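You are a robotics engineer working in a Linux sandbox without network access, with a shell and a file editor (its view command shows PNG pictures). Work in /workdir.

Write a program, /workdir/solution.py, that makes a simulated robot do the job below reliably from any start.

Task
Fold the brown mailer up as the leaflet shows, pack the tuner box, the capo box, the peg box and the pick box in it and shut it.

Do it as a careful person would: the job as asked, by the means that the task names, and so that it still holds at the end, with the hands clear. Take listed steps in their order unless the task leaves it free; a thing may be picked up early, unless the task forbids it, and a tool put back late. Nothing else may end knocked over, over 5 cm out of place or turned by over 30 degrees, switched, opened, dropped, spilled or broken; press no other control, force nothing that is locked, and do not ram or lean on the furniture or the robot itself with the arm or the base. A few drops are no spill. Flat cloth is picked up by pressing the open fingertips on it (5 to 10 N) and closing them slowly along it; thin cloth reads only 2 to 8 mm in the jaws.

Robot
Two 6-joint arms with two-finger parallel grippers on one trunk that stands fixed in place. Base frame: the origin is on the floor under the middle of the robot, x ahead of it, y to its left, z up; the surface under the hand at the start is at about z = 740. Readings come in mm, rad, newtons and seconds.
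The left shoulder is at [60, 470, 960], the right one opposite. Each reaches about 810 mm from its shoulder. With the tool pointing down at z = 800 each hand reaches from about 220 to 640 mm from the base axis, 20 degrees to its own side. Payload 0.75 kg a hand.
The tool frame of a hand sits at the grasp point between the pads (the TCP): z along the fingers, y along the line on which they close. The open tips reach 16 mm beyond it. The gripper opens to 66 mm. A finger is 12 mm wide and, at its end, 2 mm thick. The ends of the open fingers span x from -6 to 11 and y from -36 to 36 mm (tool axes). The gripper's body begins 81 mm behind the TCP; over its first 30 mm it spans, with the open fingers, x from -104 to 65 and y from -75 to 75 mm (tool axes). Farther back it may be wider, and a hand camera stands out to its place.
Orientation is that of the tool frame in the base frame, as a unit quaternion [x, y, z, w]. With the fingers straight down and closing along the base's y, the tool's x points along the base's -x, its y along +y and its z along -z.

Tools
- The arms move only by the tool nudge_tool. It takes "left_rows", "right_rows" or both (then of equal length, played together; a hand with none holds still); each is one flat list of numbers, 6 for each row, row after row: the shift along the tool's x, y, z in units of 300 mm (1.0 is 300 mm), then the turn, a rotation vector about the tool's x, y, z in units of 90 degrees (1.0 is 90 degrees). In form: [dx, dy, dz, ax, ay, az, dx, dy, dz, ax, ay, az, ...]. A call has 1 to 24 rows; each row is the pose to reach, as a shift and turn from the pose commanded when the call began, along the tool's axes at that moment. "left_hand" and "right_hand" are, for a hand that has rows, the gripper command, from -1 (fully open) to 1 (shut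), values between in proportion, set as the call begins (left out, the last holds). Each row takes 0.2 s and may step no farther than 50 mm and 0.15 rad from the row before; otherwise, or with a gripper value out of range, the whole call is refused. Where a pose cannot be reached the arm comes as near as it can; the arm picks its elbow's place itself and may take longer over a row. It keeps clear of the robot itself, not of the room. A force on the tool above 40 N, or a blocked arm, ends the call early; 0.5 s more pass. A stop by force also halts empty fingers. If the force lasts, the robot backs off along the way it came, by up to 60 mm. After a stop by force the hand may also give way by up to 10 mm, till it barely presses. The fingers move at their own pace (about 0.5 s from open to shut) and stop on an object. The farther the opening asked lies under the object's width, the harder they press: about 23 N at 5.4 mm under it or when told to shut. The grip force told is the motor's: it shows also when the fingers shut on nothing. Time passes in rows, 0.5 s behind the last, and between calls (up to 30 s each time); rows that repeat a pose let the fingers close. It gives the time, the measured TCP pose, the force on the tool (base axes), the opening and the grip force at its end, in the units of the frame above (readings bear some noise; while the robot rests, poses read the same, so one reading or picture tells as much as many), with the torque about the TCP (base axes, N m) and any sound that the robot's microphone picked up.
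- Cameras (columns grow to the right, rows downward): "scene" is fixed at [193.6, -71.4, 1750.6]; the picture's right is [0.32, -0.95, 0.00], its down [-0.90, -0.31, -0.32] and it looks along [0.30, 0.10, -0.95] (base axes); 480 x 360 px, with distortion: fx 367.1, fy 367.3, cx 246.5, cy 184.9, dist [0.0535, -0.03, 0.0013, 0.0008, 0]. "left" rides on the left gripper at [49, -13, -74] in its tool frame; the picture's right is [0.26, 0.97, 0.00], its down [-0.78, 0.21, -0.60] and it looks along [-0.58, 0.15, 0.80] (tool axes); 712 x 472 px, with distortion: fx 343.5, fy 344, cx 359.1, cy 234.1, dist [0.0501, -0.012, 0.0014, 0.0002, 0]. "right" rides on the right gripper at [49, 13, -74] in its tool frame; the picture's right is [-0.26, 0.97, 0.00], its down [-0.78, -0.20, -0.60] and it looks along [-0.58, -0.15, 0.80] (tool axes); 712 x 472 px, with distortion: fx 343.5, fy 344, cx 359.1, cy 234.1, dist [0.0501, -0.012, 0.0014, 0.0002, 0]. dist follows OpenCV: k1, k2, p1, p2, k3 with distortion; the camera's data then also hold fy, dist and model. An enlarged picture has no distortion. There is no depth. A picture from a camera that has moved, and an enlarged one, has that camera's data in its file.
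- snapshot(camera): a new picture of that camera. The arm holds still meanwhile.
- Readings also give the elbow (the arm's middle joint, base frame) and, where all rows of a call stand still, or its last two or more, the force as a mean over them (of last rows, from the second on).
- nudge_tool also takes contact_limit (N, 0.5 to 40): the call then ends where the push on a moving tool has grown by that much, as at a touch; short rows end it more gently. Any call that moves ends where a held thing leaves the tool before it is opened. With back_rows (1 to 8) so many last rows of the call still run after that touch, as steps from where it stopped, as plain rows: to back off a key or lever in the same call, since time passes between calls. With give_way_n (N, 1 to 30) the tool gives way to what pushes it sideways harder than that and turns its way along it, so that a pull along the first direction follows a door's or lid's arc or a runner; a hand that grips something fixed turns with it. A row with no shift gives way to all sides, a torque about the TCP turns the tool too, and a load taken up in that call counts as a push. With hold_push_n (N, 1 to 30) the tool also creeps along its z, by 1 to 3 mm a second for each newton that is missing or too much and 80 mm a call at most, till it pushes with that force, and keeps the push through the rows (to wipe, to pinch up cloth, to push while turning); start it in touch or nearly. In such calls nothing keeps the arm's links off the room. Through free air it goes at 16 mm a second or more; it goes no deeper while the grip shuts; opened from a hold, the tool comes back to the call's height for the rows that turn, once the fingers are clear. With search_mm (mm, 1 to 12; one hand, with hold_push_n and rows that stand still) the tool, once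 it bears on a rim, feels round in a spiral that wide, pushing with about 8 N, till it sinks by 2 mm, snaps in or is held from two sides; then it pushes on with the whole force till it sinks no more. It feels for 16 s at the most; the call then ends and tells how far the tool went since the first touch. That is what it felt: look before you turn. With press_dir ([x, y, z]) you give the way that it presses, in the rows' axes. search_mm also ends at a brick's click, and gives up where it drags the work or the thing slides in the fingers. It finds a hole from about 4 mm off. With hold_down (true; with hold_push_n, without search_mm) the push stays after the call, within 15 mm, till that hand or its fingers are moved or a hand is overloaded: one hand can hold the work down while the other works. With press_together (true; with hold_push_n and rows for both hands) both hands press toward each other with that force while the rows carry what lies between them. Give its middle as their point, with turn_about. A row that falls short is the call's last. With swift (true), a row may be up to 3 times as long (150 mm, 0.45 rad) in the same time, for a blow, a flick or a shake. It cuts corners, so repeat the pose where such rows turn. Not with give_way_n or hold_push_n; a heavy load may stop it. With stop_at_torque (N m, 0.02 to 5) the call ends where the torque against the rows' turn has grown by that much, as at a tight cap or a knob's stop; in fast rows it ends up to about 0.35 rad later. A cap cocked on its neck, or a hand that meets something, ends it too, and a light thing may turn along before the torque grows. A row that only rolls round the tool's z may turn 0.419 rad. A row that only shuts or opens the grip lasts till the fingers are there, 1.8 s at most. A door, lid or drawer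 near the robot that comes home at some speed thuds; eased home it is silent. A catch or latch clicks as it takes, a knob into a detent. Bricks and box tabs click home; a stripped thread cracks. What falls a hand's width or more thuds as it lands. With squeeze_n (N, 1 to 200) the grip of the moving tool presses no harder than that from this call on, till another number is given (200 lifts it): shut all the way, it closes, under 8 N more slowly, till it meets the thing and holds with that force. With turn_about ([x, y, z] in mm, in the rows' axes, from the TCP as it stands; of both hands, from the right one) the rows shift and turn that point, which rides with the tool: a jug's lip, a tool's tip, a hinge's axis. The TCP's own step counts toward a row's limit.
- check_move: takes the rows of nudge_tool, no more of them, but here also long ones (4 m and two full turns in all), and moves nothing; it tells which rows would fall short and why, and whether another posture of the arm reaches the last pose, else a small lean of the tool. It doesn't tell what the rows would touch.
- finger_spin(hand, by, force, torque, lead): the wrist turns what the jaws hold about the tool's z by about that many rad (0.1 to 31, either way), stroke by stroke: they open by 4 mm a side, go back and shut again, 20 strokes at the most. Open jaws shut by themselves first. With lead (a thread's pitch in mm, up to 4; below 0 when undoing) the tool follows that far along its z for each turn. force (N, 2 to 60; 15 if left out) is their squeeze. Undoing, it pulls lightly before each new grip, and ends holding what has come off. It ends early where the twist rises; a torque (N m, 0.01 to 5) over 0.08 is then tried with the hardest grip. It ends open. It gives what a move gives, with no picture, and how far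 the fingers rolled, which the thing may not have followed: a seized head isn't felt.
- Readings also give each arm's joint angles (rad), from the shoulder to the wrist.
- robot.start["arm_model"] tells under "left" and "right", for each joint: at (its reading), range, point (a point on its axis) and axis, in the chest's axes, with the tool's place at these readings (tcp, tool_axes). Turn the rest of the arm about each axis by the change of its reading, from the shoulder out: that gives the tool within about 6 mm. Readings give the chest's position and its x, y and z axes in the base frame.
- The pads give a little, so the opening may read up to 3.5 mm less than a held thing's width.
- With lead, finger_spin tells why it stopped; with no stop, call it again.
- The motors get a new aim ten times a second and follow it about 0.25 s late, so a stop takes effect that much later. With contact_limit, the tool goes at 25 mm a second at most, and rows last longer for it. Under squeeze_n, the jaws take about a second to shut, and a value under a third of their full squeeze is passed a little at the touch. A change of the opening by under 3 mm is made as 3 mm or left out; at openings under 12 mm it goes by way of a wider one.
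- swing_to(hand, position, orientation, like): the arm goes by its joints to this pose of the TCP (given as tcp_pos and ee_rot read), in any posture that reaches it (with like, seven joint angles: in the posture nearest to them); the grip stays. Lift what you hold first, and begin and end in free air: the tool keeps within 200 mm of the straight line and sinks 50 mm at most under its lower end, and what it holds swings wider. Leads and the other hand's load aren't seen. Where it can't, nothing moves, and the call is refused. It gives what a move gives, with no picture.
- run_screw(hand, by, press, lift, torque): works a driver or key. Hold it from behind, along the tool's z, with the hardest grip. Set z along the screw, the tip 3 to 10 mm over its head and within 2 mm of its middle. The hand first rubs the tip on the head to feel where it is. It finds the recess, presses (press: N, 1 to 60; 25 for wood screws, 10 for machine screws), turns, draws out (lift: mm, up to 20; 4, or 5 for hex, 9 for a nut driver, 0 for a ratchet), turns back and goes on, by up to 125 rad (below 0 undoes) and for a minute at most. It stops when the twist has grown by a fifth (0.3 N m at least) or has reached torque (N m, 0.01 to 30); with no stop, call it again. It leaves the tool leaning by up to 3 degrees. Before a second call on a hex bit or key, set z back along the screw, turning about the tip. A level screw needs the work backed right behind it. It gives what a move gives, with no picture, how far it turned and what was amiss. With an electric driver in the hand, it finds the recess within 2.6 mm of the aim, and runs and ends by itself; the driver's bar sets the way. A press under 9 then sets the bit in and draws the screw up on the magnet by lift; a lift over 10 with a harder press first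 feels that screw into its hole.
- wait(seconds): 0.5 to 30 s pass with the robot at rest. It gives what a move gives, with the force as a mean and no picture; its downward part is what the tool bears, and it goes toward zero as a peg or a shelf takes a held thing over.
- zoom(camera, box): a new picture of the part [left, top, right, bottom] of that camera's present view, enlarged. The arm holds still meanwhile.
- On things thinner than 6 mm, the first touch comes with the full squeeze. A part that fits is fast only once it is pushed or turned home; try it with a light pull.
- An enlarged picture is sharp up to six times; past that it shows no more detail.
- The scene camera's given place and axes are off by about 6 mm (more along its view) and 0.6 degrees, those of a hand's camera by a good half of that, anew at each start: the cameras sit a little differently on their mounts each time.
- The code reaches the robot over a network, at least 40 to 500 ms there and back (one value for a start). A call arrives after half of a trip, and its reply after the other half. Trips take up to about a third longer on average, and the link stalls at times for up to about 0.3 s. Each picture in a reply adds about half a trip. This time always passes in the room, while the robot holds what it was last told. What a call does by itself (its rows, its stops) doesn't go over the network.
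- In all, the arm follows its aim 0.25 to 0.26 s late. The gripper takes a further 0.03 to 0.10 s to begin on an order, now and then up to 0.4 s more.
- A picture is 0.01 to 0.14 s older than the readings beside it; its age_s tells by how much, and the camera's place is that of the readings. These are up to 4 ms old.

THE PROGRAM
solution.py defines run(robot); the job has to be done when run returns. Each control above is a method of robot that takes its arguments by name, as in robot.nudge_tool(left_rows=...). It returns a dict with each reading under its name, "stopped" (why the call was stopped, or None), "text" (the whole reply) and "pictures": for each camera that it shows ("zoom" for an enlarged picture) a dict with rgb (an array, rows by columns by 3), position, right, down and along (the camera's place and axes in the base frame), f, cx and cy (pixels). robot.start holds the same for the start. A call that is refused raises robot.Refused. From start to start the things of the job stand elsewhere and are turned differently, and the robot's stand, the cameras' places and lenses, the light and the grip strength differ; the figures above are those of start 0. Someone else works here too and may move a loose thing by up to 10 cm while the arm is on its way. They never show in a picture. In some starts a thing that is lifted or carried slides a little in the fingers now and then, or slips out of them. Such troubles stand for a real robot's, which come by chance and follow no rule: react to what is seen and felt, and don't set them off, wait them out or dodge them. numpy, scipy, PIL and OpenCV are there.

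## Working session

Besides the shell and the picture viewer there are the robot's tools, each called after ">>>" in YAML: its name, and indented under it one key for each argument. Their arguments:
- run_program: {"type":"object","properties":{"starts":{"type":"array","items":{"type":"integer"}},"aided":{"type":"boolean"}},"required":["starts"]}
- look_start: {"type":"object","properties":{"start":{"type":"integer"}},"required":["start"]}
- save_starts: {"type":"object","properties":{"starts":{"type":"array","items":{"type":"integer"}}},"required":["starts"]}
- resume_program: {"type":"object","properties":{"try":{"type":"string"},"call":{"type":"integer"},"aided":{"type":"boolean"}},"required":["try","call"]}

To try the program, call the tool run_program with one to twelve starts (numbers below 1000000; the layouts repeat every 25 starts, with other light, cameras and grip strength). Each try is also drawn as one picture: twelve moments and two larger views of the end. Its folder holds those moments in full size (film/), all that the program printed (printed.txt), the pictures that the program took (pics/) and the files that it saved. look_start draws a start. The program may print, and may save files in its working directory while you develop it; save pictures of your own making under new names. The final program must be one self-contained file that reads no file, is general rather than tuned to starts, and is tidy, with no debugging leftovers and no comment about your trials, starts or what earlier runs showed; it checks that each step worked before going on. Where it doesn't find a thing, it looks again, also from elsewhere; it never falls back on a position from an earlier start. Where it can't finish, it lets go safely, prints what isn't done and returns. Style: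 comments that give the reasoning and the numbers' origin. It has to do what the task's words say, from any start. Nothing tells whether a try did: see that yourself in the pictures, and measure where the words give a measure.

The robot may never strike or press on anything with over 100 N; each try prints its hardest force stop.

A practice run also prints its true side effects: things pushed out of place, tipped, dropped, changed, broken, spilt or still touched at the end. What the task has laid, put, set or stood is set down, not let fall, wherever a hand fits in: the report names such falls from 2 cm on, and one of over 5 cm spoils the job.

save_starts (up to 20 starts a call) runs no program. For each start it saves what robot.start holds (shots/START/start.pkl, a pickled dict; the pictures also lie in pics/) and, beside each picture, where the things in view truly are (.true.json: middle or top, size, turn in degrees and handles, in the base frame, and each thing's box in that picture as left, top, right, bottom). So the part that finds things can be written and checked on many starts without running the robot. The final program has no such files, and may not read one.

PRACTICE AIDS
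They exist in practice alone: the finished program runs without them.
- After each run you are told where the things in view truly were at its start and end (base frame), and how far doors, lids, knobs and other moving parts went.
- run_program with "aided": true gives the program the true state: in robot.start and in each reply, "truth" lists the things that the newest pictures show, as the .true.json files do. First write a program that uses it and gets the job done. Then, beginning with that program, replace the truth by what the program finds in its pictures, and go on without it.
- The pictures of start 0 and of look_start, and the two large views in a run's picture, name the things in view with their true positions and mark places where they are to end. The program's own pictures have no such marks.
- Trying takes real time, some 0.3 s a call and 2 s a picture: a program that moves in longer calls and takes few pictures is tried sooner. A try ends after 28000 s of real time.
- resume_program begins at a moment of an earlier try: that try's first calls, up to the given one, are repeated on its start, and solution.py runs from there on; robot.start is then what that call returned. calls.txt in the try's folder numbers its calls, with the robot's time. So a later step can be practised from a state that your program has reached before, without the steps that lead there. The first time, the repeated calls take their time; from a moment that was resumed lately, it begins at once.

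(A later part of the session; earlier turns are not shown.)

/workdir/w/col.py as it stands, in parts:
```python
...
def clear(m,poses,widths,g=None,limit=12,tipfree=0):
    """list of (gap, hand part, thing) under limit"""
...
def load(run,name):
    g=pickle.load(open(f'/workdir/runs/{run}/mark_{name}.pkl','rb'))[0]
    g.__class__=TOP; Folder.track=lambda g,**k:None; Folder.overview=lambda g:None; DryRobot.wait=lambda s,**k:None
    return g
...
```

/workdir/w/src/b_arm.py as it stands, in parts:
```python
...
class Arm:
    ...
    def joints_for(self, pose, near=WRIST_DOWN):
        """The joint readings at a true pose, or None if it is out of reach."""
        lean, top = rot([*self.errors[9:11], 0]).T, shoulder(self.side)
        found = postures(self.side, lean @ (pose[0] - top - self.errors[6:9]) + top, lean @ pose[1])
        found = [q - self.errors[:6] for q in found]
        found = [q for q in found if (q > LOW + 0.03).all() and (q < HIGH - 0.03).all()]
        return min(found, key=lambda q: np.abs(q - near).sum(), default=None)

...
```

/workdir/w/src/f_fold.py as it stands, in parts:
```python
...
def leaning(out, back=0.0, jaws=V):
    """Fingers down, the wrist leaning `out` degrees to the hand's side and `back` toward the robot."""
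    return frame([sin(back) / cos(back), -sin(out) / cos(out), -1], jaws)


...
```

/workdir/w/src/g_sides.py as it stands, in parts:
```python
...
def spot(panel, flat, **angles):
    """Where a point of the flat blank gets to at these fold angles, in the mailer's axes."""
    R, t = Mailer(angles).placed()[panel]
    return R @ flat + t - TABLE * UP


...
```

```bash
cd /workdir/w; cat src/f_fold.py src/g_sides.py
```

```text
from e_look import *
# --------------------------------------------------------------------------
# Folding. Poses are given in the mailer's axes as for the left hand.
# --------------------------------------------------------------------------
U, V = np.array([1.0, 0, 0]), np.array([0, 1.0, 0])
OPEN, SHUT = 66.0, 0.0
TIP = np.array([2.5, 0, 16])           # the shut fingertips, in the tool's axes
SLIDING = 0.5                          # friction of card on the table
FOR_FRONT = dict(x=350.0, y=45.0, yaw=-10.0)
FOR_BACK = dict(x=360.0, y=20.0, yaw=2.0)


def finger(width, which=1):
    """The inner edge of one fingertip, in the tool's axes."""
    return TIP + [0, which * width / 2, 0]


def leaning(out, back=0.0, jaws=V):
    """Fingers down, the wrist leaning `out` degrees to the hand's side and `back` toward the robot."""
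    return frame([sin(back) / cos(back), -sin(out) / cos(out), -1], jaws)


class Folder(Eyes):

    def at(self, side, uvz, R, tip=TIP, push=NO_PUSH):
        return self.mailer.tcp(side, uvz, R, tip, np.asarray(push, float))

    def slide(self, goal):
        """Drag the mailer with a fingertip each side; they grip it better than the table does."""
        R, press = leaning(30), 4.0
        self.swing({s: self.at(s, (0, 122, 70), R) for s in HAND}, jaws={s: SHUT for s in HAND})
        self.move({s: [self.at(s, (0, 122, z), R, push=-f * UP) for z, f in ((10, 0), (CARD, 0), (CARD, press))] for s in HAND})
        start, ways = self.mailer, {s: [] for s in HAND}
        for t in np.linspace(0, 1, 6):
            self.mailer = start.but(**{k: start[k] + t * (goal[k] - start[k]) for k in POSE})
            for s in HAND:
                ways[s].append(self.at(s, (0, 122, CARD), R, push=-press * UP))
        for s, way in ways.items():
            steps = np.diff([pose.p for pose in way], axis=0)
            ways[s] = [Pose(p, R, push + SLIDING * press * step / (np.linalg.norm(step) + 0.1))
                       for (p, R, push), step in zip(way, [steps[0], *steps])]
        self.move(ways, step=8)
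        R = leaning(30)
        self.move({s: [self.at(s, (0, 122, z), R) for z in (CARD, 10, 70)] for s in HAND})

    def track(self, **spread):
        sight = self.mailer_view()
        self.mailer = refine([sight], self.mailer, dict(dict(x=5, y=5, yaw=3), **spread), (12, 8, 5, 3, 3))
        return sight

    def note(self, side, tag='', tip=TIP):
        pass

    def hold(self, side, u, v, out=45, force=7):
        """Pin the mailer down with shut fingertips."""
        R = leaning(out)
        self.swing({side: self.at(side, (u, v, 50), R)}, jaws={side: SHUT})
        self.move({side: [self.at(side, (u, v, z), R, push=-f * UP) for z, f in ((10, 0), (CARD + 1, 0), (CARD + 1, force))]})

    def lift_off(self, side, by=50):
        p, R, _ = self.arm[side].aim()
        self.move({side: [(p, R), (p + 12 * UP, R), (p + by * UP, R)]})

    def tip_at(self, side, tip=TIP):
        """Where a tool point is, in the mailer's axes as for the left hand."""
        p, R = self.arm[side].pose()
        return self.mailer.local(p + R @ (tip * [1, side, 1])) * [1, side, 1]

    def pinch_pose(self, side, pinned, out, tilt, width, push=NO_PUSH, roll=1):
        """The inner fingertip at `pinned`, the outer one farther out and `tilt` degrees up."""
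        jaws = out * cos(tilt) + UP * sin(tilt)
        R = frame(out * sin(tilt) - UP * cos(tilt), roll * jaws)
        return self.at(side, pinned + jaws * (width + 2) / 2, R, push=push)

    def raise_panel(self, side, crease, out, r, angle=0, roll=1, stages=5):
        """Work a panel up until it stands between the shut jaws of one hand."""
        arm, pinned, level = self.arm[side], np.array([*crease, CARD]) - 5 * out, -2.5
        press = -13 * UP

        def tilt(first, last, width, push, **options):
            steps = np.linspace(first, last, 2 + int(abs(last - first) / 8))[1:]
            self.move({side: [self.pinch_pose(side, pinned, out, t, width, push, roll) for t in steps]}, **options)

        width = min(OPEN, r * cos(angle) + 9)
        above, near, on, pressed = (self.pinch_pose(side, pinned + z * UP, out, level, width, push, roll)
                                    for z, push in ((70, NO_PUSH), (9, NO_PUSH), (0, NO_PUSH), (0, press)))
        self.swing({side: above}, jaws={side: width})
        self.move({side: [near, on, pressed]}, step=8)
        self.note(side, 'down')
        for _ in range(stages):
            self.grip({side: r - 12 if angle < 8 else SHUT}, squeeze_n=8.5 if angle < 28 else 14)
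            self.grip({side: r - 12 if angle < 8 else SHUT})
            self.note(side, 'pinched')
            width = arm.width
            if width < 35:
                break
            if width > r - 6:
                pinned = pinned + out * ((self.tip_at(side) - pinned) @ out - width / 2 - 1)
            tilt(level, 54, width, press - 3 * out, turn=0.05)
            self.note(side, 'up')
            if arm.width < (r - 14 if angle < 8 else 1):
                return False
            width = arm.width
            tilt(54, 25, width, press)
            tilt(25, level, min(width + 8, OPEN), press, jaws={side: min(width + 8, OPEN)})
            self.note(side, 'level')
            angle += 18
        else:
            return True
        self.move({side: [self.pinch_pose(side, pinned, out, level, CARD, press, roll)]}, squeeze_n=200, step=3)
        self.note(side, 'shut')
        return True

    def fork_pose(self, side, crease, out, angle, r=10, push=NO_PUSH, roll=-1, mailer=None):
        """The jaws astride a panel that stands at this angle, their tips r from its crease."""
        radial = out * cos(angle) + UP * sin(angle)
        R = frame(-radial, roll * (out * sin(angle) - UP * cos(angle)))
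        return (mailer or self.mailer).tcp(side, np.array([*crease, HINGE_Z]) + r * radial, R, TIP, np.array(push, float))

    def lid_grip(self, mailer, push=NO_PUSH, short=0, pitch=0, tip=TIP, at=(WALL_U + 88, 72)):
        """The right hand astride the side edge of the lid, near its crease."""
        R = frame(-(V * cos(26) + U * sin(26)) * cos(pitch) - UP * sin(pitch), UP)
        return mailer.riding(RIGHT, 'lid', at, R, tip + [0, 0, short], mailer.axes() @ push)

    def fold_front(self):
        if not self.raise_panel(LEFT, (-WALL_U, 60), -U, 56.5, roll=-1):
            raise Trouble('front')
        at = self.tip_at(LEFT)
        self.move({LEFT: [self.fork_pose(LEFT, at[:2], -U, a, at[2] + 1.5, -8 * UP) for a in (95, 105, 115, 125, 132, 138)]})
        self.note(LEFT, 'fork')
        self.robot.wait(seconds=25)
        self.move({LEFT: [self.fork_pose(LEFT, at[:2], -U, a, at[2] + 1.5, -3 * UP) for a in (125, 110, 95, 80)]})
        self.mailer['front'] = 78

    def fold_back(self):
        self.track(x=10, y=10, yaw=5, front=10)
        at, start = self.tip_at(LEFT), self.mailer

        def fork(angle, lift=0, push=NO_PUSH, r=0):
            p, R, push = self.fork_pose(LEFT, at[:2], -U, angle, at[2] - HINGE_Z + r, push)
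            return Pose(p + lift * UP, R, push)

        def scoop(v):
            return self.lid_grip(start, pitch=36, tip=finger(50, -1) - [0, 5, 0], at=(WALL_U + 88 + (v - 72) * 0.3, v))

        def carry(pitch, push=NO_PUSH, **state):
            self.mailer = start.but(**state)
            return self.lid_grip(self.mailer, push, pitch=pitch, tip=finger(50, -1) + [0, 1.5, 0], at=(WALL_U + 88, 68))

        self.move({LEFT: [fork(90), fork(92, 60, UP)]}, step=6)
        self.note(LEFT, 'lifted')
        p, R, _ = scoop(145)
        self.swing({RIGHT: (p + 70 * UP, R)}, jaws={RIGHT: 50})
        self.move({RIGHT: [scoop(145), scoop(100)]}, step=6)
        self.note(RIGHT, 'under', finger(50, -1))
        self.move({LEFT: [fork(86)], RIGHT: [carry(10, tipped=19)]}, step=5, turn=0.05)
        self.note(RIGHT, 'carried', finger(50, -1))
        self.grip({LEFT: 34})
        self.move({LEFT: [fork(88, r=80)]})
        R = leaning(8, 27, -V)
        self.swing({LEFT: start.tcp(LEFT, (15, -10, 110), R, TIP)}, jaws={LEFT: SHUT})
        self.move({LEFT: [start.tcp(LEFT, (15, -10, 30), R, TIP)]})
        self.note(LEFT, 'over')
        for tipped, back, force in ((12, 15, 5), (6, 30, 7), (0, 48, 9)):
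            way = {RIGHT: [carry(6, 2 * UP, tipped=tipped, back=back)],
                   LEFT: [start.tcp(LEFT, (15, -10, CARD + 72 * sin(tipped)), R, TIP, -force * UP)]}
            self.move(way, step=4)
            self.note(LEFT, 'break'); self.note(RIGHT, 'break', finger(50, -1))
        self.mailer = start.but(back=56)
        self.move({RIGHT: [self.lid_grip(self.mailer)]}, step=8, jaws={RIGHT: SHUT}, squeeze_n=200)
        self.note(RIGHT, 'gripped')
        if not 1 < self.arm[RIGHT].width < 6:
            raise Trouble('lid missed')
        for a, f in ((66, 1), (76, 2), (86, 4), (96, 6)):
            self.mailer = start.but(back=a)
            self.move({RIGHT: [self.lid_grip(self.mailer, np.array([-2.5, 1, -f]))],
                       LEFT: [start.tcp(LEFT, (15, -10, CARD), R, TIP, np.array([1, -1, -9]))]}, step=6, turn=0.05)
            self.note(RIGHT, 'up')
        drag = np.array([-2, 0, -6])
        self.move({RIGHT: [self.lid_grip(self.mailer, drag)],
                   LEFT: [start.tcp(LEFT, at, R, TIP) for at in ((15, -10, CARD), (11, -10, 15), (-20, 20, 120))]})
        self.park(LEFT)
        self.note(RIGHT, 'alone')
        for back in (106, 116, 126, 135, 142):
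            t = min(1, (back - 96) / 30)
            self.mailer = start.but(back=back, **{k: start[k] + t * (FOR_BACK[k] - start[k]) for k in ('y', 'yaw')})
            self.move({RIGHT: [self.lid_grip(self.mailer, drag)]}, step=6, turn=0.05)
            self.note(RIGHT, 'drag')
        self.overview(); self.note(RIGHT, 'drag')
        self.robot.wait(seconds=25)
        self.move({RIGHT: [self.lid_grip(self.mailer.but(back=a), drag * (a - 85) / 50) for a in (130, 115, 100, 85)]})
        self.note(RIGHT, 'back')
        self.mailer['back'] = 82
        self.grip({RIGHT: 30})
        self.move({RIGHT: [self.lid_grip(self.mailer, short=75)]})
        self.note(RIGHT, 'off')
from f_fold import *
# --------------------------------------------------------------------------
# The ears and the rolled side walls.
# --------------------------------------------------------------------------


def spot(panel, flat, **angles):
    """Where a point of the flat blank gets to at these fold angles, in the mailer's axes."""
    R, t = Mailer(angles).placed()[panel]
    return R @ flat + t - TABLE * UP


class Sides(Folder):

    def pin(self, side):
        """Hold the mailer down in the middle of its floor."""
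        R = leaning(30, 8, -V)
        self.swing({side: self.at(side, (-10, 50, 130), R)}, jaws={side: SHUT})
        self.move({side: [self.at(side, (0, 10, z), R, push=-f * UP) for z, f in ((15, 0), (CARD, 0), (CARD, 9))]})

    def unpin(self, side):
        R = leaning(30, 8, -V)
        self.move({side: [self.at(side, at, R) for at in ((0, 10, CARD), (0, 12, 15), (-10, 50, 130))]}, step=15)

    def fold_ear(self, side, wall):
        sign = -1 if wall == 'front' else 1
        ear = wall + 'ear'

        def pose(angle, out, back, gap=3, push=0, up=0):
            flat = np.array([sign * (WALL_U + 22), EAR_V + 37, -CARD / 2 - gap])
            angles = {wall: self.mailer[wall], ear + 'L': angle}
            at = spot(ear + 'L', flat, **angles)
            return self.at(side, at + up * UP, leaning(out, back, -V), push=push * (spot(ear + 'L', flat + UP, **angles) - at))

        if wall == 'front':
            leans = (0, 35, 0), (45, 35, 0), (90, 35, 0), (130, 30, -10), (165, 25, -15)
        else:
            leans = (0, 50, -20), (45, 50, -10), (90, 45, 0), (130, 40, 15), (165, 35, 25)
        angles, outs, backs = np.array(leans).T
        first = pose(0, outs[0], backs[0], gap=24)
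        self.swing({side: (first.p - 70 * first.R[:, 2], first.R)}, jaws={side: SHUT})
        self.move({side: [first]})
        self.note(side, 'at ear')
        for a in np.linspace(0, 165, 9):
            self.mailer[ear + TAG[side]] = a
            self.move({side: [pose(a, np.interp(a, angles, outs), np.interp(a, angles, backs), push=1.5)]}, step=8)
            self.note(side, 'ear')
        self.mailer[ear + TAG[side]] = 85
        self.move({side: [pose(a, np.interp(a, angles, outs), np.interp(a, angles, backs)) for a in (145, 120, 95, 70)]})
        p, R, _ = self.arm[side].aim()
        self.move({side: [(p - 70 * R[:, 2], R)]}, step=15)

    def fold_ears(self, side):
        self.pin(-side)
        self.fold_ear(side, 'front')
        self.fold_ear(side, 'back')
        self.unpin(-side)
        self.park()
```

```bash
cd /workdir/w; cat dv.py col.py t1.py
```

```text
"""development harness"""
import sys,os,pickle,time
sys.path.insert(0,'/workdir/w/src')
import glob,importlib
_last=sorted(os.path.basename(f)[:-3] for f in glob.glob('/workdir/w/src/?_*.py'))[-1]
globals().update({k:v for k,v in vars(importlib.import_module(_last)).items() if not k.startswith('__')})
np.set_printoptions(precision=1,suppress=True,linewidth=200)
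SH={'front wall':'front','back wall':'back','lid':'lid','tuck flap':'flap','lid flap':'flap'}
for s,t in (('left','L'),('right','R')):
    SH.update({s+' outer wall':'outer'+t,s+' wall top':'top'+t,s+' inner wall':'inner'+t,s+' front ear':'frontear'+t,s+' back ear':'backear'+t,s+' lid wing':'wing'+t})
def angles(T): return {SH.get(t['name'][13:],t['name'][13:]):t['now'] for t in T or [] if 'now' in t}
def true_pose(T):
    m=[t for t in T or [] if t['name']=='brown mailer']
    if not m: return None
    m=m[0]; yaw=(m['yaw']+180)%180-90
    return dict(x=m['centre'][0],y=m['centre'][1],yaw=yaw,z=m['centre'][2],tilt=m['tilt'])
def tell(T):
    p=true_pose(T)
    return ' '.join(f'{k}={v:.0f}' for k,v in sorted(angles(T).items()) if abs(v)>0.9)+(f" @{p['x']:.0f},{p['y']:.0f},{p['yaw']:.0f}"+(f" z{p['z']:.0f} tilt{p['tilt']}" if p['tilt'] or p['z']>742 else '') if p else '')
class Spy:
    """wraps the robot: counts calls, keeps the last truth"""
    def __init__(s,r,n=0): s.r=r; s.start=r.start; s.Refused=r.Refused; s.n=n; s.truth=r.start.get('truth'); s.t=r.start.get('t',0); s.known={}; s.log=[]
    def __getattr__(s,k):
        if k.startswith('__'): raise AttributeError(k)
        f=getattr(s.r,k)
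        def call(**kw):
            r=f(**kw); s.n+=1; s.t=r.get('t',s.t)
            if r.get('truth'): s.truth=r['truth']; s.known.update(angles(s.truth))
            if r.get('stopped'): print('  !! call',s.n,'STOP',r['stopped'])
            odd=[l for l in r["text"].split("\n") if not l.startswith(("stops so far","stopped in",'t:','left_','right_','chest','scene','zoom','left:','right:','left joints','right joints'))]
            if odd and k not in('snapshot','zoom'): print('  !! call',s.n,' | '.join(odd)[:200])
            return r
        return call
def show(g,side,m,tag='',tip=(2.5,0,16.)):
    a=g.arm[side]; p,R=a.pose(); P,S,_=a.aim(); tip=np.array(tip)*[1,side,1]; A=m.axes()
    print(f"{g.robot.n:3d} {tag} {a.name[0]} tip",m.local(p+R@tip),'lag',A.T@(P+S@tip-p-R@tip),'F',np.round(A.T@a.force),'w',a.width,'sq',getattr(a,'squeeze',0),tell(g.robot.truth))
def full(g,tag=''): g.overview(); print(f'{g.robot.n:3d} {tag} TRUE',tell(g.robot.truth))
def mark(g,name,**extra):
    """remember the program state so that a later try can resume here"""
    r=g.robot; g.robot=None
    pickle.dump((g,r.n,r.known,extra),open(f'mark_{name}.pkl','wb')); g.robot=r; print(f'== mark {name} call {r.n}')
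def resumed(robot,run,name):
    g,n,known,extra=pickle.load(open(f'/workdir/runs/{run}/mark_{name}.pkl','rb')); g.robot=Spy(robot,n); g.robot.known=known
    for a in g.arm.values(): a.__dict__.setdefault('push',NO_PUSH)
    return g,extra
def drawn(sight,m,scale=1,wire=False):
    im=cv2.resize(sight.camera['rgb'],None,fx=scale,fy=scale,interpolation=cv2.INTER_CUBIC)[:,:,::-1].copy()
    b=Border(m,sight.camera); px,f,v=b.match(sight,3); good=f&(np.linalg.norm(px-b.pixels,axis=1)<1.5)
    for p,g_,v_ in zip(b.pixels,good,v):
        if abs(p).max()<5000: cv2.circle(im,tuple(int(x) for x in ((p+.5)*scale-.5)*8),8,(0,255,0) if g_ else (0,0,255) if v_ else (255,128,0),-1,cv2.LINE_AA,3)
    return im
def sheet(ims,cols,name='/workdir/w/a.png'):
    H=max(i.shape[0] for i in ims);W=max(i.shape[1] for i in ims); o=[]
    for i in ims: z=np.zeros((H,W,3),np.uint8); z[:i.shape[0],:i.shape[1]]=i; o.append(z)
    while len(o)%cols: o.append(np.zeros((H,W,3),np.uint8))
    cv2.imwrite(name,np.vstack([np.hstack(o[r:r+cols]) for r in range(0,len(o),cols)]))
def arr(c): return dict(c,**{k:np.array(c[k],float) for k in('position','right','down','along')})
def st(m): return ' '.join(f'{k}={v:.1f}' if k in POSE else f'{k}={v:.0f}' for k,v in m.items() if k in POSE or abs(v)>1)
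def seen(g,tag='',**spread):
    s=g.track(**spread); print(f'{g.robot.n:3d} {tag} SEEN',st(g.mailer),'agree %d %.2f'%agreement([s],g.mailer),'| TRUE',tell(g.robot.truth)); return s
def keep(g,name,s=None,m=None):
    s=s or g.mailer_view(); pickle.dump((s.camera,m or g.mailer,g.robot.truth),open(f'pic_{name}.pkl','wb')); return s
def verbose(): Folder.note=lambda g,side,tag='',tip=TIP: show(g,side,g.mailer,tag,tip)
verbose()

SHOTS=[]
def tipshot(g,side,tip=TIP,half=60,cam=None,tag=''):
    a=g.arm[side]; p,R=a.pose(); c=g.arm[cam or side]
    camera=c.camera(g.robot.r.start['pictures'].get(c.name) or g.hand_view(c.side).camera)
    x,y=project(camera,p+R@(tip*[1,side,1]))
    im=g.robot.zoom(camera=c.name,box=[int(x-half),int(y-half*.66),int(x+half),int(y+half*.66)])['pictures']['zoom']['rgb']
    im=cv2.resize((255*(im/255.)**.7).astype(np.uint8)[:,:,::-1],(480,318),interpolation=cv2.INTER_AREA)
    cv2.putText(im,f'{g.robot.n} {tag}',(3,14),0,0.5,(0,0,255),1); SHOTS.append(im); sheet(SHOTS,3)

def watch(g,side,eye,target,roll=0):
    """put a hand's camera at eye (mailer axes), looking at target"""
    a=g.arm[side]; E=g.mailer.point(eye); T=g.mailer.point(target); al=unit(T-E); r=unit(np.cross(al,UP)); view=np.column_stack([r,np.cross(al,r),al])@rot_z(roll)
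    R=view@a.mount[1].T; return Pose(E-R@a.mount[0],R)
def peek(g,side,at,half=60,tag=''):
    c=g.arm[side]; S=g.robot.r.start['pictures']
    if c.name not in S: S[c.name]=g.hand_view(side).camera
    x,y=project(c.camera(S[c.name]),g.mailer.point(at))
    im=g.robot.zoom(camera=c.name,box=[int(x-half),int(y-half*.66),int(x+half),int(y+half*.66)])['pictures']['zoom']['rgb']
    im=cv2.resize((255*(im/255.)**.7).astype(np.uint8)[:,:,::-1],(480,318),interpolation=cv2.INTER_AREA)
    cv2.putText(im,f'{g.robot.n} {tag}',(3,14),0,0.5,(0,0,255),1); SHOTS.append(im); sheet(SHOTS,3)
TOP=[c for c in list(globals().values()) if isinstance(c,type) and issubclass(c,Folder)][-1]
_resumed=resumed
def resumed(robot,run,name):
    g,e=_resumed(robot,run,name); g.__class__=TOP; return g,e
"""dev only: clearances between hands, card, table and deck"""
from dv import *
from scipy.spatial import ConvexHull
import itertools
def box(x,y,z): return np.array(list(itertools.product(x,y,z)),float)
def hand_parts(w,side=1):
    P={}
    for s,n in ((1,'f+'),(-1,'f-')):
        pts=[]
        for back,yi,yo,x0,x1 in ((0,0,2.5,-4,9),(55,4.8,28,-22,27),(72,6.3,32,-28,32),(90,8,34,-28,32)):
            pts+=[(x,s*(w/2+y),16-back) for x in (x0,x1) for y in (yi,yo)]
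        P[n]=np.array(pts)
    P['bar']=box((-24,24),(-77,77),(-106,-76))
    P['cam']=box((20,66),(-13*side-16,-13*side+16),(-100,-66))
    P['dummy']=np.vstack([box((-104,-55),(-24,24),(-150,-95)),box((-25,),(-24,24),(-160,-120))])
    P['motor']=box((-32,32),(-38,38),(-225,-106))
    return P
def dense(v,step=5):
    h=ConvexHull(v); out=[]
    for a,b,c in v[h.simplices]:
        n=int(max(np.linalg.norm(a-b),np.linalg.norm(a-c),np.linalg.norm(b-c))/step)+1
        i,j=np.mgrid[:n+1,:n+1].reshape(2,-1); k=i+j<=n
        out.append(a+np.outer(i[k]/n,b-a)+np.outer(j[k]/n,c-a))
    return np.unique(np.round(np.vstack(out),1),axis=0)
_c={}
def parts(w,side):
    key=(round(w),side)
    if key not in _c: _c[key]={n:(v,np.unique(np.round(ConvexHull(v).equations,5),axis=0),dense(v,7)) for n,v in hand_parts(key[0],side).items()}
    return _c[key]
def panel_points():
    out={}
    for n,(_,_,_,o) in PANELS.items():
        o=np.array(o,np.float32); lo,hi=o.min(0),o.max(0)
        G=[p for p in np.mgrid[lo[0]:hi[0]:4.,lo[1]:hi[1]:4.].reshape(2,-1).T if cv2.pointPolygonTest(o,tuple(map(float,p)),False)>0]
        for a,b in zip(o,np.roll(o,-1,0)): G+=list(np.linspace(a,b,int(np.linalg.norm(a-b)/2)+2))
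        G=np.array(G); out[n]=np.c_[G,np.zeros(len(G))]
    return out
PP=panel_points()
def sdf(eq,pts): return (pts@eq[:,:3].T+eq[:,3]).max(1)
def clear(m,poses,widths,g=None,limit=12,tipfree=0):
    """list of (gap, hand part, thing) under limit"""
    out=[]; pl=m.placed() if m is not None else {}
    for side,pose in poses.items():
        p,R=pose[:2]; t=TAG[side]
        for n,(v,eq,d) in parts(widths[side],side).items():
            W=d@R.T+p; far=d[:,2]<16-tipfree
            for pn,(Rp,tp) in pl.items():
                loc=(PP[pn]@Rp.T+tp-p)@R
                if tipfree and n[0]=='f': loc=loc[loc[:,2]<16-tipfree]
                if len(loc): out.append((sdf(eq,loc).min()-1.5,t+n,pn))
            out.append((W[far,2].min()-TABLE,t+n,'table'))
            out.append((np.maximum(W[:,0]-176,W[:,2]-834).min(),t+n,'deck'))
            if side==LEFT and RIGHT in poses:
                p2,R2=poses[RIGHT][:2]
                for n2,(v2,eq2,d2) in parts(widths[RIGHT],RIGHT).items(): out.append((sdf(eq2,(W-p2)@R2).min(),t+n,'R'+n2))
        if g is not None:
            q=g.arm[side].joints_for(pose)
            if q is None: out.append((-99,t,'REACH'))
            elif abs(q[4])<0.3: out.append((0,t,'wrist-singular'))
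            elif q[2]<0.45: out.append((0,t,'stretched'))
    return sorted(o for o in out if o[0]<limit)
def fmt(c,n=7): return ' '.join(f'{a}/{b}:{d:.0f}' for d,a,b in c[:n])
def faces(m,poses,widths):
    F=[]
    for pn,(R,t) in m.placed().items():
        o=np.array(PANELS[pn][3]); F.append((np.c_[o,np.zeros(len(o))]@R.T+t,(90,140,190)))
    for side,pose in poses.items():
        p,R=pose[:2]
        for n,(v,eq,d) in parts(widths[side],side).items():
            W=v@R.T+p
            for s in ConvexHull(v).simplices: F.append((W[s],(200,120,90) if side==LEFT else (110,190,110)))
    F.append((np.array([[176,-300,834],[176,300,834],[120,300,834],[120,-300,834.]]),(120,120,120)))
    return F
def render(m,poses,widths,az=-60,el=30,scale=.9,size=(420,340),tag=''):
    d=-np.array([cos(el)*cos(az),cos(el)*sin(az),sin(el)]); r=unit(np.cross(d,UP)); dn=np.cross(d,r); c=m.point([20,0,70])
    W,H=size; im=np.full((H,W,3),235,np.uint8); zb=np.full((H,W),1e9); yy,xx=np.mgrid[:H,:W]
    for P,col in faces(m,poses,widths):
        q=np.c_[(P-c)@r*scale+W/2,(P-c)@dn*scale+H/2,(P-c)@d]
        n=np.sum(np.cross(q,np.roll(q,-1,0)),0)
        if abs(n[2])<1e-3: continue
        k=np.zeros((H,W),np.uint8); cv2.fillPoly(k,[np.round(q[:,:2]*8).astype(np.int32)],1,8,3)
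        e=np.zeros((H,W),np.uint8)
        if len(P)>3: cv2.polylines(e,[np.round(q[:,:2]*8).astype(np.int32)],True,1,1,8,3)
        z=np.clip(q[0,2]-(n[0]*(xx-q[0,0])+n[1]*(yy-q[0,1]))/n[2],q[:,2].min(),q[:,2].max()); k=((k|e)>0)&(z<zb)
        N=unit(np.sum(np.cross(P,np.roll(P,-1,0)),0)); sh=.55+.45*abs(N@unit([.3,.5,.8]))
        im[k]=np.array(col)*sh; im[k&(e>0)]=30; zb[k]=z[k]
    cv2.putText(im,tag,(3,14),0,.5,(0,0,255),1); return im
def wire(im,camera,pose,w,side,scale=1):
    p,R=pose[:2]
    for n,(v,eq,d) in parts(w,side).items():
        px=(project(camera,v@R.T+p)*scale).astype(np.int32); cv2.polylines(im,[cv2.convexHull(px)],True,(0,255,0),1)
    return im

class DryRobot:
    n=0; truth=None; known={}
def dry(g,limit=8,ignore=(),tipfree=14):
    """make g move without a robot, printing clearances"""
    g.robot=DryRobot(); g.ignore=set(ignore); g.frames=[]
    def play(self,paths,jaws=None,**o):
        for s,w in (jaws or {}).items(): self.arm[s].width=w
        n=max(map(len,paths.values())); worst={}; q4=9
        for k in sorted(set(range(0,n,2))|{n-1}):
            for s,p in paths.items(): self.arm[s].q=self.arm[s].wanted=p[min(k,len(p)-1)][0]; self.arm[s].push=p[-1][1]
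            for d,a,b in clear(self.mailer,{s:self.arm[s].pose() for s in HAND},{s:self.arm[s].width for s in HAND},None,limit,tipfree):
                if b not in self.ignore and d<worst.get((a,b),(99,))[0]: worst[a,b]=(d,k)
        jump=max(np.abs(np.diff([q for q,_ in p],axis=0)).max() if len(p)>1 else 0 for p in paths.values())
        q4=min(abs(q[4]) for p in paths.values() for q,_ in p); q2=min(q[2] for p in paths.values() for q,_ in p)
        w=sorted((d,k,a,b) for (a,b),(d,k) in worst.items())
        import inspect; f=[f for f in inspect.stack() if f.function not in('play','move','swing','grip','tilt','park')][0]
        print(f'{f.function}:{f.lineno} n={n}',' '.join(f'{a}/{b}:{d:.0f}@{k}' for d,k,a,b in w[:6]),('JUMP%.2f'%jump if jump>.25 else ''),('q4=%.2f'%q4 if q4<.3 else ''),('q2=%.2f'%q2 if q2<.55 else ''))
    Arms.play=play
    for a in g.arm.values(): a.in_step=True
    Folder.note=lambda g,side,tag='',tip=TIP: g.frames.append((tag,Mailer(g.mailer),{s:g.arm[s].pose() for s in HAND},{s:g.arm[s].width for s in HAND}))
    return g
def load(run,name):
    g=pickle.load(open(f'/workdir/runs/{run}/mark_{name}.pkl','rb'))[0]
    g.__class__=TOP; Folder.track=lambda g,**k:None; Folder.overview=lambda g:None; DryRobot.wait=lambda s,**k:None
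    return g
def film(g,cols=3,pick=None,**k): sheet([render(m,p,w,tag=t,**k) for t,m,p,w in g.frames if not pick or t in pick],cols)
from col import *
g=dry(load('040_start12','walls'),ignore=('floor',),tipfree=8); g.mailer.update(front=77,back=85,lid=0)
g.fold_ears(LEFT)
```

```bash
cd /workdir; ls runs | tail -5; ls runs/040_start12 runs/040_start12/pics | head -60; tail -30 runs/040_start12/printed.txt; nproc; free -g
```

```text
036_start1
037_start1
038_start1
039_start12
040_start12
runs/040_start12:
calls.txt
film
film.png
mark_walls.pkl
pics
printed.txt
solution.py

runs/040_start12/pics:
110_zoom.json
110_zoom.png
141_scene.json
141_scene.png
148_zoom.json
148_zoom.png
149_scene.json
149_scene.png
 84 lifted l tip [-55.9  64.1  63.5] lag [ 0.1 -0.3  1.3] F [ 2. -3. -2.] w 2.0 sq 21.5 back=1 front=80 @346,39,-8 z789 tilt11
 87 under r tip [ 153.3 -101.9    4.7] lag [-2.7  4.5  0.8] F [-2. -3.  2.] w 50.3 sq 0.2 back=1 front=81 wingR=2 @348,40,-6 z790 tilt11
 88 carried r tip [142.6 -70.4  -5.6] lag [1.  2.2 5.6] F [ 5.  4. -6.] w 50.3 sq 1.1 back=2 front=102 outerL=2 wingR=3 @347,40,-7 z758 tilt17
 92 over l tip [ 19.5 -10.2   5.7] lag [ 1.4  0.2 -0.3] F [-2.  3. -0.] w 0.0 sq 16.6 back=2 front=77 outerL=1 wingR=2 @355,38,-9 z760 tilt17
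 93 break l tip [16.  -8.8  4.2] lag [ 1.2 -1.2 -1.3] F [-1.  2.  9.] w 0.0 sq 16.3 back=13 front=77 lid=3 outerL=2 wingR=1 @355,40,-9 z754 tilt13
 93 break r tip [138.8 -67.8  20.8] lag [ 2.2 -0.4  2. ] F [-4. -3. -3.] w 50.8 sq 0.8 back=13 front=77 lid=3 outerL=2 wingR=1 @355,40,-9 z754 tilt13
 94 break l tip [14.5 -8.8  2.3] lag [ 1.2 -1.2  0.8] F [0. 0. 9.] w 0.0 sq 16.8 back=33 front=77 lid=4 outerL=1 wingR=1 @356,40,-9 z745 tilt4
 94 break r tip [131.3 -69.2  38.6] lag [1.2 1.1 5.6] F [-2. -0. -5.] w 50.8 sq 1.4 back=33 front=77 lid=4 outerL=1 wingR=1 @356,40,-9 z745 tilt4
 95 break l tip [13.1 -8.4  5.4] lag [ 1.9 -1.6 -2.4] F [-7.  8. 19.] w 0.0 sq 16.2 back=47 front=77 lid=5 wingR=1 @355,41,-9
 95 break r tip [119.3 -69.5  65. ] lag [-3.8  1.3  0.9] F [ 6.  4. -6.] w 50.8 sq 1.5 back=47 front=77 lid=5 wingR=1 @355,41,-9
 96 gripped r tip [109.1 -71.6  77. ] lag [-4.4 -0.4 -2.6] F [-1. -0. -0.] w 2.1 sq 20.9 back=55 front=77 lid=2 wingR=1 @354,40,-10
 97 up r tip [ 95.7 -73.4  84.2] lag [-4.4  1.4 -2.3] F [7. 1. 2.] w 2.2 sq 21.0 back=64 front=77 lid=4 wingR=1 @354,39,-11
 98 up r tip [ 79.3 -72.9  89.5] lag [-2.5  0.9 -2.6] F [7. 3. 4.] w 2.5 sq 21.1 back=74 front=77 lid=4 wingR=1 @354,39,-11
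 99 up r tip [ 59.2 -71.7  92.4] lag [ 2.4 -0.3 -3.2] F [ 4. -0.  8.] w 2.7 sq 21.0 back=88 front=77 lid=2 wingR=1 @354,39,-11
100 up r tip [ 39.9 -70.7  90.4] lag [ 6.4 -1.3 -1.4] F [ 1. -2.  9.] w 2.8 sq 21.0 back=101 front=77 @354,39,-11
103 alone r tip [ 40.8 -70.6  90.5] lag [ 5.5 -1.4 -1.5] F [-1. -3. 13.] w 2.7 sq 20.8 back=101 front=77 @354,39,-11
104 drag r tip [ 18.9 -66.5  86.3] lag [12.4 -5.5 -0.2] F [-3. -1. 11.] w 2.4 sq 21.2 back=111 front=77 lid=-2 @344,35,-5
105 drag r tip [ -3.7 -61.9  76.4] lag [ 20.6 -10.1   4.2] F [-2.  2.  9.] w 2.7 sq 21.0 back=126 front=77 lid=-6 @339,32,-1
106 drag r tip [-14.4 -63.5  66. ] lag [18.1 -8.5  6.7] F [2. 4. 4.] w 2.7 sq 21.2 back=136 backearR=-2 front=77 lid=-6 @338,23,4
107 drag r tip [-20.6 -64.9  59.6] lag [13.9 -7.1  4.2] F [3. 5. 5.] w 2.7 sq 20.7 back=140 backearR=-7 front=77 @337,22,4
108 drag r tip [-25.  -65.9  54. ] lag [11.2 -6.1  1.6] F [3. 5. 7.] w 2.7 sq 20.3 back=143 backearR=-14 front=77 lid=4 @336,21,5
109 drag r tip [-25.  -65.9  54. ] lag [11.2 -6.1  1.6] F [3. 5. 7.] w 2.7 sq 20.3 back=143 backearR=-14 front=77 lid=4 @336,21,5
111 back r tip [ 62.3 -69.6  91.8] lag [ 0.9 -2.4 -2.6] F [-1.  0.  2.] w 2.0 sq 21.1 back=85 backearR=-8 front=76 outerR=1 @347,18,1 z743 tilt1
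113 off r tip [  71.7 -139.5  120. ] lag [0.6 0.1 1.2] F [ 1.  1. -2.] w 30.0 sq 0.2 back=85 backearR=-8 front=76 @347,18,1
115  SEEN x=343.8 y=23.0 yaw=1.7 front=83 back=84 lid=1 agree 388 0.74 | TRUE backearL=-8 @347,18,1
116  TRUE backearL=-8 @347,18,1
== mark walls call 116
2
               total        used        free      shared  buff/cache   available
Mem:               3           0           3           0           0           3
Swap:              0           0           0
```

View /workdir/runs/040_start12/pics/148_zoom.png

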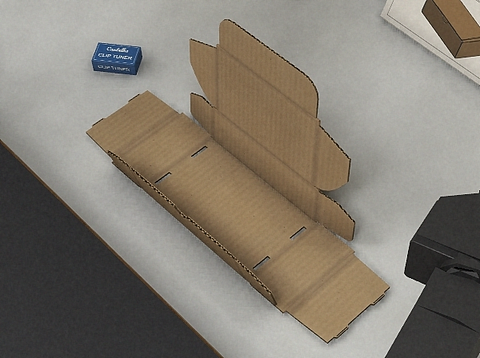

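View /workdir/runs/040_start12/pics/149_scene.png

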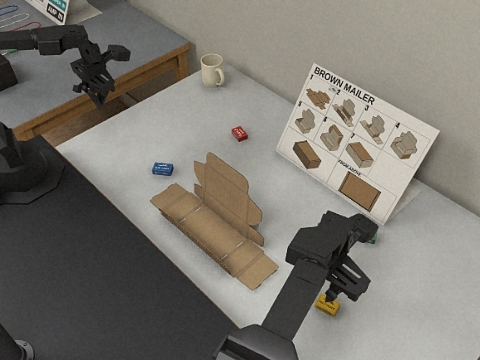

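```bash
cd /workdir/w; time python t1.py
```

```text
pin:18 n=32    
pin:19 n=17 Rcam/lid:4@14 Rcam/wingR:5@14 Rf+/table:6@14 Rcam/back:7@14   
fold_ear:41 n=33 Rcam/lid:4@0 Rcam/wingR:5@0 Rf+/table:6@0 Rcam/back:7@0  q4=0.02 
fold_ear:42 n=7 Ldummy/deck:0@6 Lf+/frontearL:3@6 Rcam/lid:4@0 Lf-/frontearL:4@6 Rcam/wingR:5@0 Rf+/table:6@0   
fold_ear:46 n=3 Lf+/frontearL:-6@2 Lf-/frontearL:-5@2 Ldummy/deck:2@0 Rcam/lid:4@0 Rcam/wingR:5@0 Rf+/table:6@0   
fold_ear:46 n=2 Lf+/frontearL:-6@1 Lf-/frontearL:-4@1 Rcam/lid:4@0 Rcam/wingR:5@0 Rf+/table:6@0 Ldummy/deck:7@0   
fold_ear:46 n=2 Lf+/frontearL:-6@1 Lf-/frontearL:-1@1 Rcam/lid:4@0 Rcam/wingR:5@0 Rf+/table:6@0 Rcam/back:7@0   
fold_ear:46 n=2 Lf+/frontearL:-3@1 Lf-/frontearL:2@1 Rcam/lid:4@0 Rcam/wingR:5@0 Rf+/table:6@0 Rcam/back:7@0   
fold_ear:46 n=2 Lf+/frontearL:1@1 Rcam/lid:4@0 Rcam/wingR:5@0 Rf+/table:6@0 Rcam/back:7@0   
fold_ear:46 n=2 Lf+/frontearL:2@1 Rcam/lid:4@0 Rcam/wingR:5@0 Rf+/table:6@0 Rcam/back:7@0 Lf-/frontearL:8@1   
fold_ear:46 n=2 Lf+/frontearL:1@1 Rcam/lid:4@0 Lf-/frontearL:5@1 Rcam/wingR:5@0 Rf+/table:6@0 Rcam/back:7@0   
fold_ear:46 n=2 Lf+/frontearL:-1@1 Lf-/frontearL:2@1 Rcam/lid:4@0 Rcam/wingR:5@0 Rf+/table:6@0 Rcam/back:7@0   
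fold_ear:46 n=2 Lf+/frontearL:-1@1 Lf-/frontearL:-0@1 Rcam/lid:4@0 Rcam/wingR:5@0 Rf+/table:6@0 Lf-/front:6@1   
fold_ear:49 n=8 Lf-/frontearL:-9@2 Lf+/frontearL:-4@4 Rcam/lid:4@0 Rcam/wingR:5@0 Rf+/table:6@0 Rcam/back:7@0   
fold_ear:51 n=5 Rcam/lid:4@0 Rcam/wingR:5@0 Rf+/table:6@0 Rcam/back:7@0   
fold_ear:41 n=62 Rcam/lid:4@0 Rcam/wingR:5@0 Rf+/table:6@0 Rcam/back:7@0  q4=0.01 
fold_ear:42 n=8 Rcam/lid:4@0 Rcam/wingR:5@0 Rf+/table:6@0 Rcam/back:7@0   
fold_ear:46 n=3 Lf+/backearL:-5@2 Lf-/backearL:-5@2 Rcam/lid:4@0 Rcam/wingR:5@0 Rf+/table:6@0 Rcam/back:7@0   
fold_ear:46 n=2 Lf+/backearL:-3@1 Lf-/backearL:-2@1 Rcam/lid:4@0 Rcam/wingR:5@0 Rf+/table:6@0 Rcam/back:7@0   
fold_ear:46 n=2 Lf+/backearL:-1@1 Lf-/backearL:1@1 Rcam/lid:4@0 Rcam/wingR:5@0 Rf+/table:6@0 Rcam/back:7@0   
fold_ear:46 n=2 Lf+/backearL:1@1 Lbar/wingL:3@0 Rcam/lid:4@0 Rcam/wingR:5@0 Lf-/backearL:6@1 Rf+/table:6@0   
fold_ear:46 n=2 Rcam/lid:4@0 Lf+/backearL:4@1 Rcam/wingR:5@0 Rf+/table:6@0 Rcam/back:7@0 Lf+/wingL:8@0   
fold_ear:46 n=2 Lf+/backearL:3@1 Rcam/lid:4@0 Rcam/wingR:5@0 Rf+/table:6@0 Rcam/back:7@0   
fold_ear:46 n=3 Lcam/wingL:-4@2 Lf+/backearL:1@2 Rcam/lid:4@0 Lf-/backearL:4@2 Rcam/wingR:5@0 Rf+/table:6@0   
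fold_ear:46 n=2 Lcam/wingL:-9@1 Lf+/backearL:1@1 Lf-/backearL:2@1 Rcam/lid:4@0 Rcam/wingR:5@0 Rf+/table:6@0  q4=0.23 
fold_ear:46 n=2 Lcam/wingL:-10@1 Lf-/backearL:-0@1 Lf+/backearL:0@1 Rcam/lid:4@0 Rcam/wingR:5@0 Lf-/back:5@1 JUMP0.33 q4=0.13 
fold_ear:49 n=10 Lf-/backearL:-10@0 Lcam/wingL:-10@0 Lf+/backearL:-6@6 Rcam/lid:4@0 Rcam/wingR:5@0 Rf+/table:6@0  q4=0.17 
fold_ear:51 n=5 Rcam/lid:4@0 Rcam/wingR:5@0 Rf+/table:6@0 Rcam/back:7@0   
unpin:23 n=12 Rcam/lid:4@0 Rcam/wingR:5@0 Rf+/table:6@0 Rcam/back:7@0   
fold_ears:58 n=34    
real	0m3.526s
user	0m3.416s
sys	0m0.099s
```

```bash
cd /workdir/w; cat > t2.py <<'E'
from col import *
g=load('040_start12','walls'); g.mailer.update(front=77,back=85,lid=0,x=352,y=0,yaw=0)
def earpose(wall,angle,R,gap=3):
    sign=-1 if wall=='front' else 1; ear=wall+'earL'
    flat=np.array([sign*(WALL_U+22),EAR_V+37,-CARD/2-gap])
    return g.at(LEFT,spot(ear,flat,**{wall:g.mailer[wall],ear:angle}),R)
for wall in('front','back'):
  for jn,j in(('-V',-V),('+V',V),('U',U),('-U',-U)):
    print(wall,jn)
    for a in (0,60,110,165):
        m=g.mailer.but(**{wall+'earL':a}); res=[]
        if wall=='back': m['frontearL']=85
        for out in (10,20,35,45,55,62):
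            for back in range(-40,41,10):
                pose=earpose(wall,a,leaning(out,back,j),gap=12 if a==0 else 3)
                q=g.arm[LEFT].joints_for(pose)
                if q is None or abs(q[4])<.3 or q[2]<.5: continue
                c=[o for o in clear(m,{LEFT:pose},{LEFT:0},None,40,14) if not(o[1][1]=='f' and o[2] in('floor','table','outerL','topL'))]
                own=min([o[0] for o in c if o[2]==wall+'earL' and o[1][1]=='f']+[9]); oth=[o for o in c if not(o[2]==wall+'earL' and o[1][1]=='f') and not (o[1][1]=='f' and o[2]==wall)]+[(40,'','')]
                res.append((min(oth[0][0],20)+2*min(own,1),out,back,own,oth[0],q[4]))
        res.sort(reverse=True)
        print('  ',a,' | '.join(f'{o},{b} own{w:.0f} {c[1]}/{c[2]}:{c[0]:.0f} q4={q:.1f}' for s,o,b,w,c,q in res[:4]))
E
time python t2.py
```

```text
front -V
   0 35,-20 own-6 Lf-/innerL:23 q4=-0.8 | 35,-10 own-6 Ldummy/deck:20 q4=-0.6 | 20,-30 own-7 Lf-/innerL:27 q4=1.0 | 20,-20 own-7 Lf-/innerL:34 q4=0.8
   60 55,0 own9 Lbar/table:19 q4=0.8 | 45,10 own-0 Ldummy/deck:21 q4=-0.6 | 45,0 own-0 Lcam/wingL:32 q4=-0.6 | 45,-10 own-0 Lf-/innerL:31 q4=-0.7
   110 45,10 own3 Lbar/innerL:24 q4=-0.5 | 45,0 own5 Lcam/wingL:23 q4=-0.6 | 35,0 own2 Lcam/wingL:23 q4=-0.5 | 35,10 own1 Ldummy/deck:27 q4=-0.3
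   165 35,-10 own-0 Lcam/wingL:28 q4=-0.6 | 45,-20 own1 Lcam/wingL:16 q4=-0.8 | 45,-10 own-1 Lbar/innerL:20 q4=-0.7 | 20,-10 own-1 Lcam/wingL:27 q4=0.7
front +V
   0 45,10 own-3 Lcam/deck:22 q4=-0.6 | 35,10 own-3 Lcam/deck:21 q4=-0.4 | 10,10 own-5 Lcam/deck:21 q4=0.4 | 45,20 own1 Lcam/deck:7 q4=-0.6
   60 45,40 own5 Lf+/innerL:24 q4=-0.7 | 45,30 own5 Lf+/innerL:27 q4=-0.6 | 45,20 own4 Lf+/innerL:31 q4=-0.5 | 35,40 own1 Lcam/deck:21 q4=-0.6
   110 45,20 own2 Lbar/innerL:22 q4=-0.5 | 45,30 own0 Lbar/innerL:22 q4=-0.5 | 45,40 own-2 Lbar/innerL:22 q4=-0.6 | 55,0 own9 Lbar/innerL:12 q4=0.7
   165 55,-30 own1 Ldummy/backearL:3 q4=0.9 | 20,10 own-8 Ldummy/wingL:19 q4=0.3 | 55,-20 own-0 Lbar/innerL:5 q4=0.8 | 10,10 own-8 Ldummy/wingL:22 q4=0.6
front U
   0 45,0 own-5 Lbar/deck:25 q4=-0.6 | 10,-20 own-5 Lbar/wingL:19 q4=0.9 | 35,0 own-6 Lbar/deck:25 q4=-0.4 | 20,-20 own-6 Lbar/wingL:21 q4=0.8
   60 45,30 own6 Lbar/deck:27 q4=-0.6 | 45,20 own4 Lcam/innerL:28 q4=-0.5 | 35,30 own0 Lbar/deck:23 q4=-0.4 | 45,10 own0 Lbar/wingL:28 q4=-0.6
   110 45,10 own3 Lbar/wingL:20 q4=-0.5 | 45,20 own1 Lcam/innerL:27 q4=-0.5 | 35,10 own-0 Lbar/wingL:22 q4=-0.3 | 45,30 own-1 Lcam/innerL:26 q4=-0.5
   165 45,-10 own1 Lbar/backearL:19 q4=0.6 | 35,-10 own0 Lbar/wingL:16 q4=0.6 | 35,0 own-3 Lbar/wingL:30 q4=0.4 | 55,-10 own1 Lcam/topL:12 q4=-0.8
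front -U
   0 45,0 own-5 Ldummy/table:23 q4=0.6 | 10,-20 own-5 Lbar/wingL:19 q4=0.9 | 35,-30 own-6 Lf-/innerL:22 q4=0.9 | 35,0 own-6 Lbar/deck:25 q4=0.4
   60 45,30 own6 Ldummy/table:21 q4=0.5 | 45,20 own4 Ldummy/table:26 q4=0.5 | 35,30 own0 Lbar/deck:23 q4=-0.4 | 45,10 own0 Lbar/wingL:28 q4=0.5
   110 45,10 own3 Lbar/wingL:20 q4=0.5 | 45,20 own1 Ldummy/table:28 q4=0.4 | 45,30 own-1 Ldummy/table:22 q4=0.5 | 45,0 own4 Lbar/wingL:11 q4=0.5
   165 45,-10 own1 Ldummy/innerL:16 q4=0.6 | 35,-10 own0 Lbar/wingL:16 q4=0.6 | 35,0 own-3 Lbar/wingL:30 q4=0.4 | 20,0 own-4 Lbar/wingL:30 q4=0.5
back -V
   0 45,-30 own5 Lf+/wingL:21 q4=-1.2 | 35,-40 own9 Lf+/wingL:26 q4=1.4 | 20,-40 own9 Lf+/wingL:22 q4=1.6 | 35,-30 own6 Lf+/wingL:18 q4=1.2
   60 45,10 own-0 Lf+/wingL:21 q4=-0.6 | 45,20 own-1 Lf-/innerL:24 q4=-0.5 | 55,0 own9 Lbar/table:16 q4=0.8 | 45,30 own-2 Lf-/innerL:22 q4=-0.5
   110 45,0 own3 Lf+/wingL:11 q4=-0.6 | 55,0 own7 Lbar/innerL:10 q4=-0.8 | 45,10 own5 Lcam/wingL:8 q4=-0.5 | 55,10 own8 Lbar/innerL:7 q4=0.7
   165 10,30 own1 Lcam/wingL:3 q4=0.5 | 10,40 own8 Lf-/frontearL:-0 q4=0.5 | 45,40 own5 Lf+/frontearL:-1 q4=-0.5 | 20,40 own8 Lf-/frontearL:-2 q4=0.4
back +V
   0 45,-30 own5 Lf-/wingL:19 q4=1.1 | 45,-20 own3 Lbar/wingL:17 q4=1.0 | 45,-40 own9 Ldummy/table:10 q4=1.3 | 35,-30 own6 Lcam/wingL:10 q4=1.2
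   60 45,10 own-0 Lf-/wingL:21 q4=0.5 | 45,20 own-1 Lf+/innerL:24 q4=-0.5 | 45,30 own-2 Lf+/innerL:21 q4=-0.5 | 55,40 own1 Lcam/innerL:14 q4=-0.8
   110 45,0 own3 Lf-/wingL:10 q4=0.6 | 55,0 own7 Lbar/innerL:10 q4=0.7 | 45,10 own5 Ldummy/wingL:8 q4=0.5 | 55,10 own9 Lbar/innerL:7 q4=0.7
   165 10,40 own7 Lcam/front:0 q4=0.5 | 20,40 own8 Lf+/frontearL:-1 q4=-0.4 | 55,40 own3 Lf-/frontearL:-1 q4=-0.7 | 62,40 own0 Lf-/frontearL:-1 q4=-0.8
back U
   0 45,-20 own4 Ldummy/wingL:27 q4=1.0 | 45,-30 own7 Lf-/wingL:30 q4=1.1 | 45,-40 own9 Lcam/table:26 q4=1.3 | 35,-40 own9 Lf-/wingL:21 q4=1.4
   60 55,0 own9 Lcam/innerL:14 q4=-0.8 | 55,-10 own9 Lcam/innerL:12 q4=-0.9 | 55,-40 own9 Lcam/innerL:12 q4=1.2 | 55,-20 own9 Lcam/innerL:12 q4=0.9
   110 55,10 own9 Lbar/wingL:11 q4=-0.7 | 55,20 own9 Lcam/innerL:10 q4=-0.7 | 55,0 own8 Lf+/wingL:8 q4=-0.8 | 55,30 own9 Lf-/frontearL:6 q4=-0.7
   165 55,40 own5 Lf-/frontearL:0 q4=-0.7 | 10,30 own2 Lbar/wingL:0 q4=0.5 | 62,30 own2 Lcam/outerL:-1 q4=-0.8 | 62,40 own5 Lcam/outerL:-2 q4=-0.8
back -U
   0 35,-40 own9 Lf+/wingL:19 q4=1.4 | 35,-30 own8 Lf+/wingL:18 q4=1.2 | 45,-20 own4 Lcam/wingL:17 q4=1.0 | 35,-20 own4 Lf+/wingL:16 q4=1.0
   60 45,20 own-3 Lf-/wingL:21 q4=0.5 | 45,10 own-1 Lcam/wingL:15 q4=0.5 | 45,30 own-4 Ldummy/table:17 q4=0.5 | 45,0 own-0 Lcam/wingL:7 q4=0.6
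   110 45,20 own7 Lbar/wingL:7 q4=0.4 | 45,10 own5 Lbar/wingL:3 q4=0.5 | 55,0 own8 Ldummy/table:3 q4=0.7 | 45,30 own9 Lf+/frontearL:2 q4=0.4
   165 10,30 own2 Lbar/wingL:0 q4=-0.5 | 20,30 own3 Lbar/wingL:-2 q4=-0.3 | 55,20 own0 Ldummy/innerL:-3 q4=0.6 | 45,40 own7 Lbar/front:-6 q4=-0.5
real	0m8.343s
user	0m8.446s
sys	0m0.064s
```

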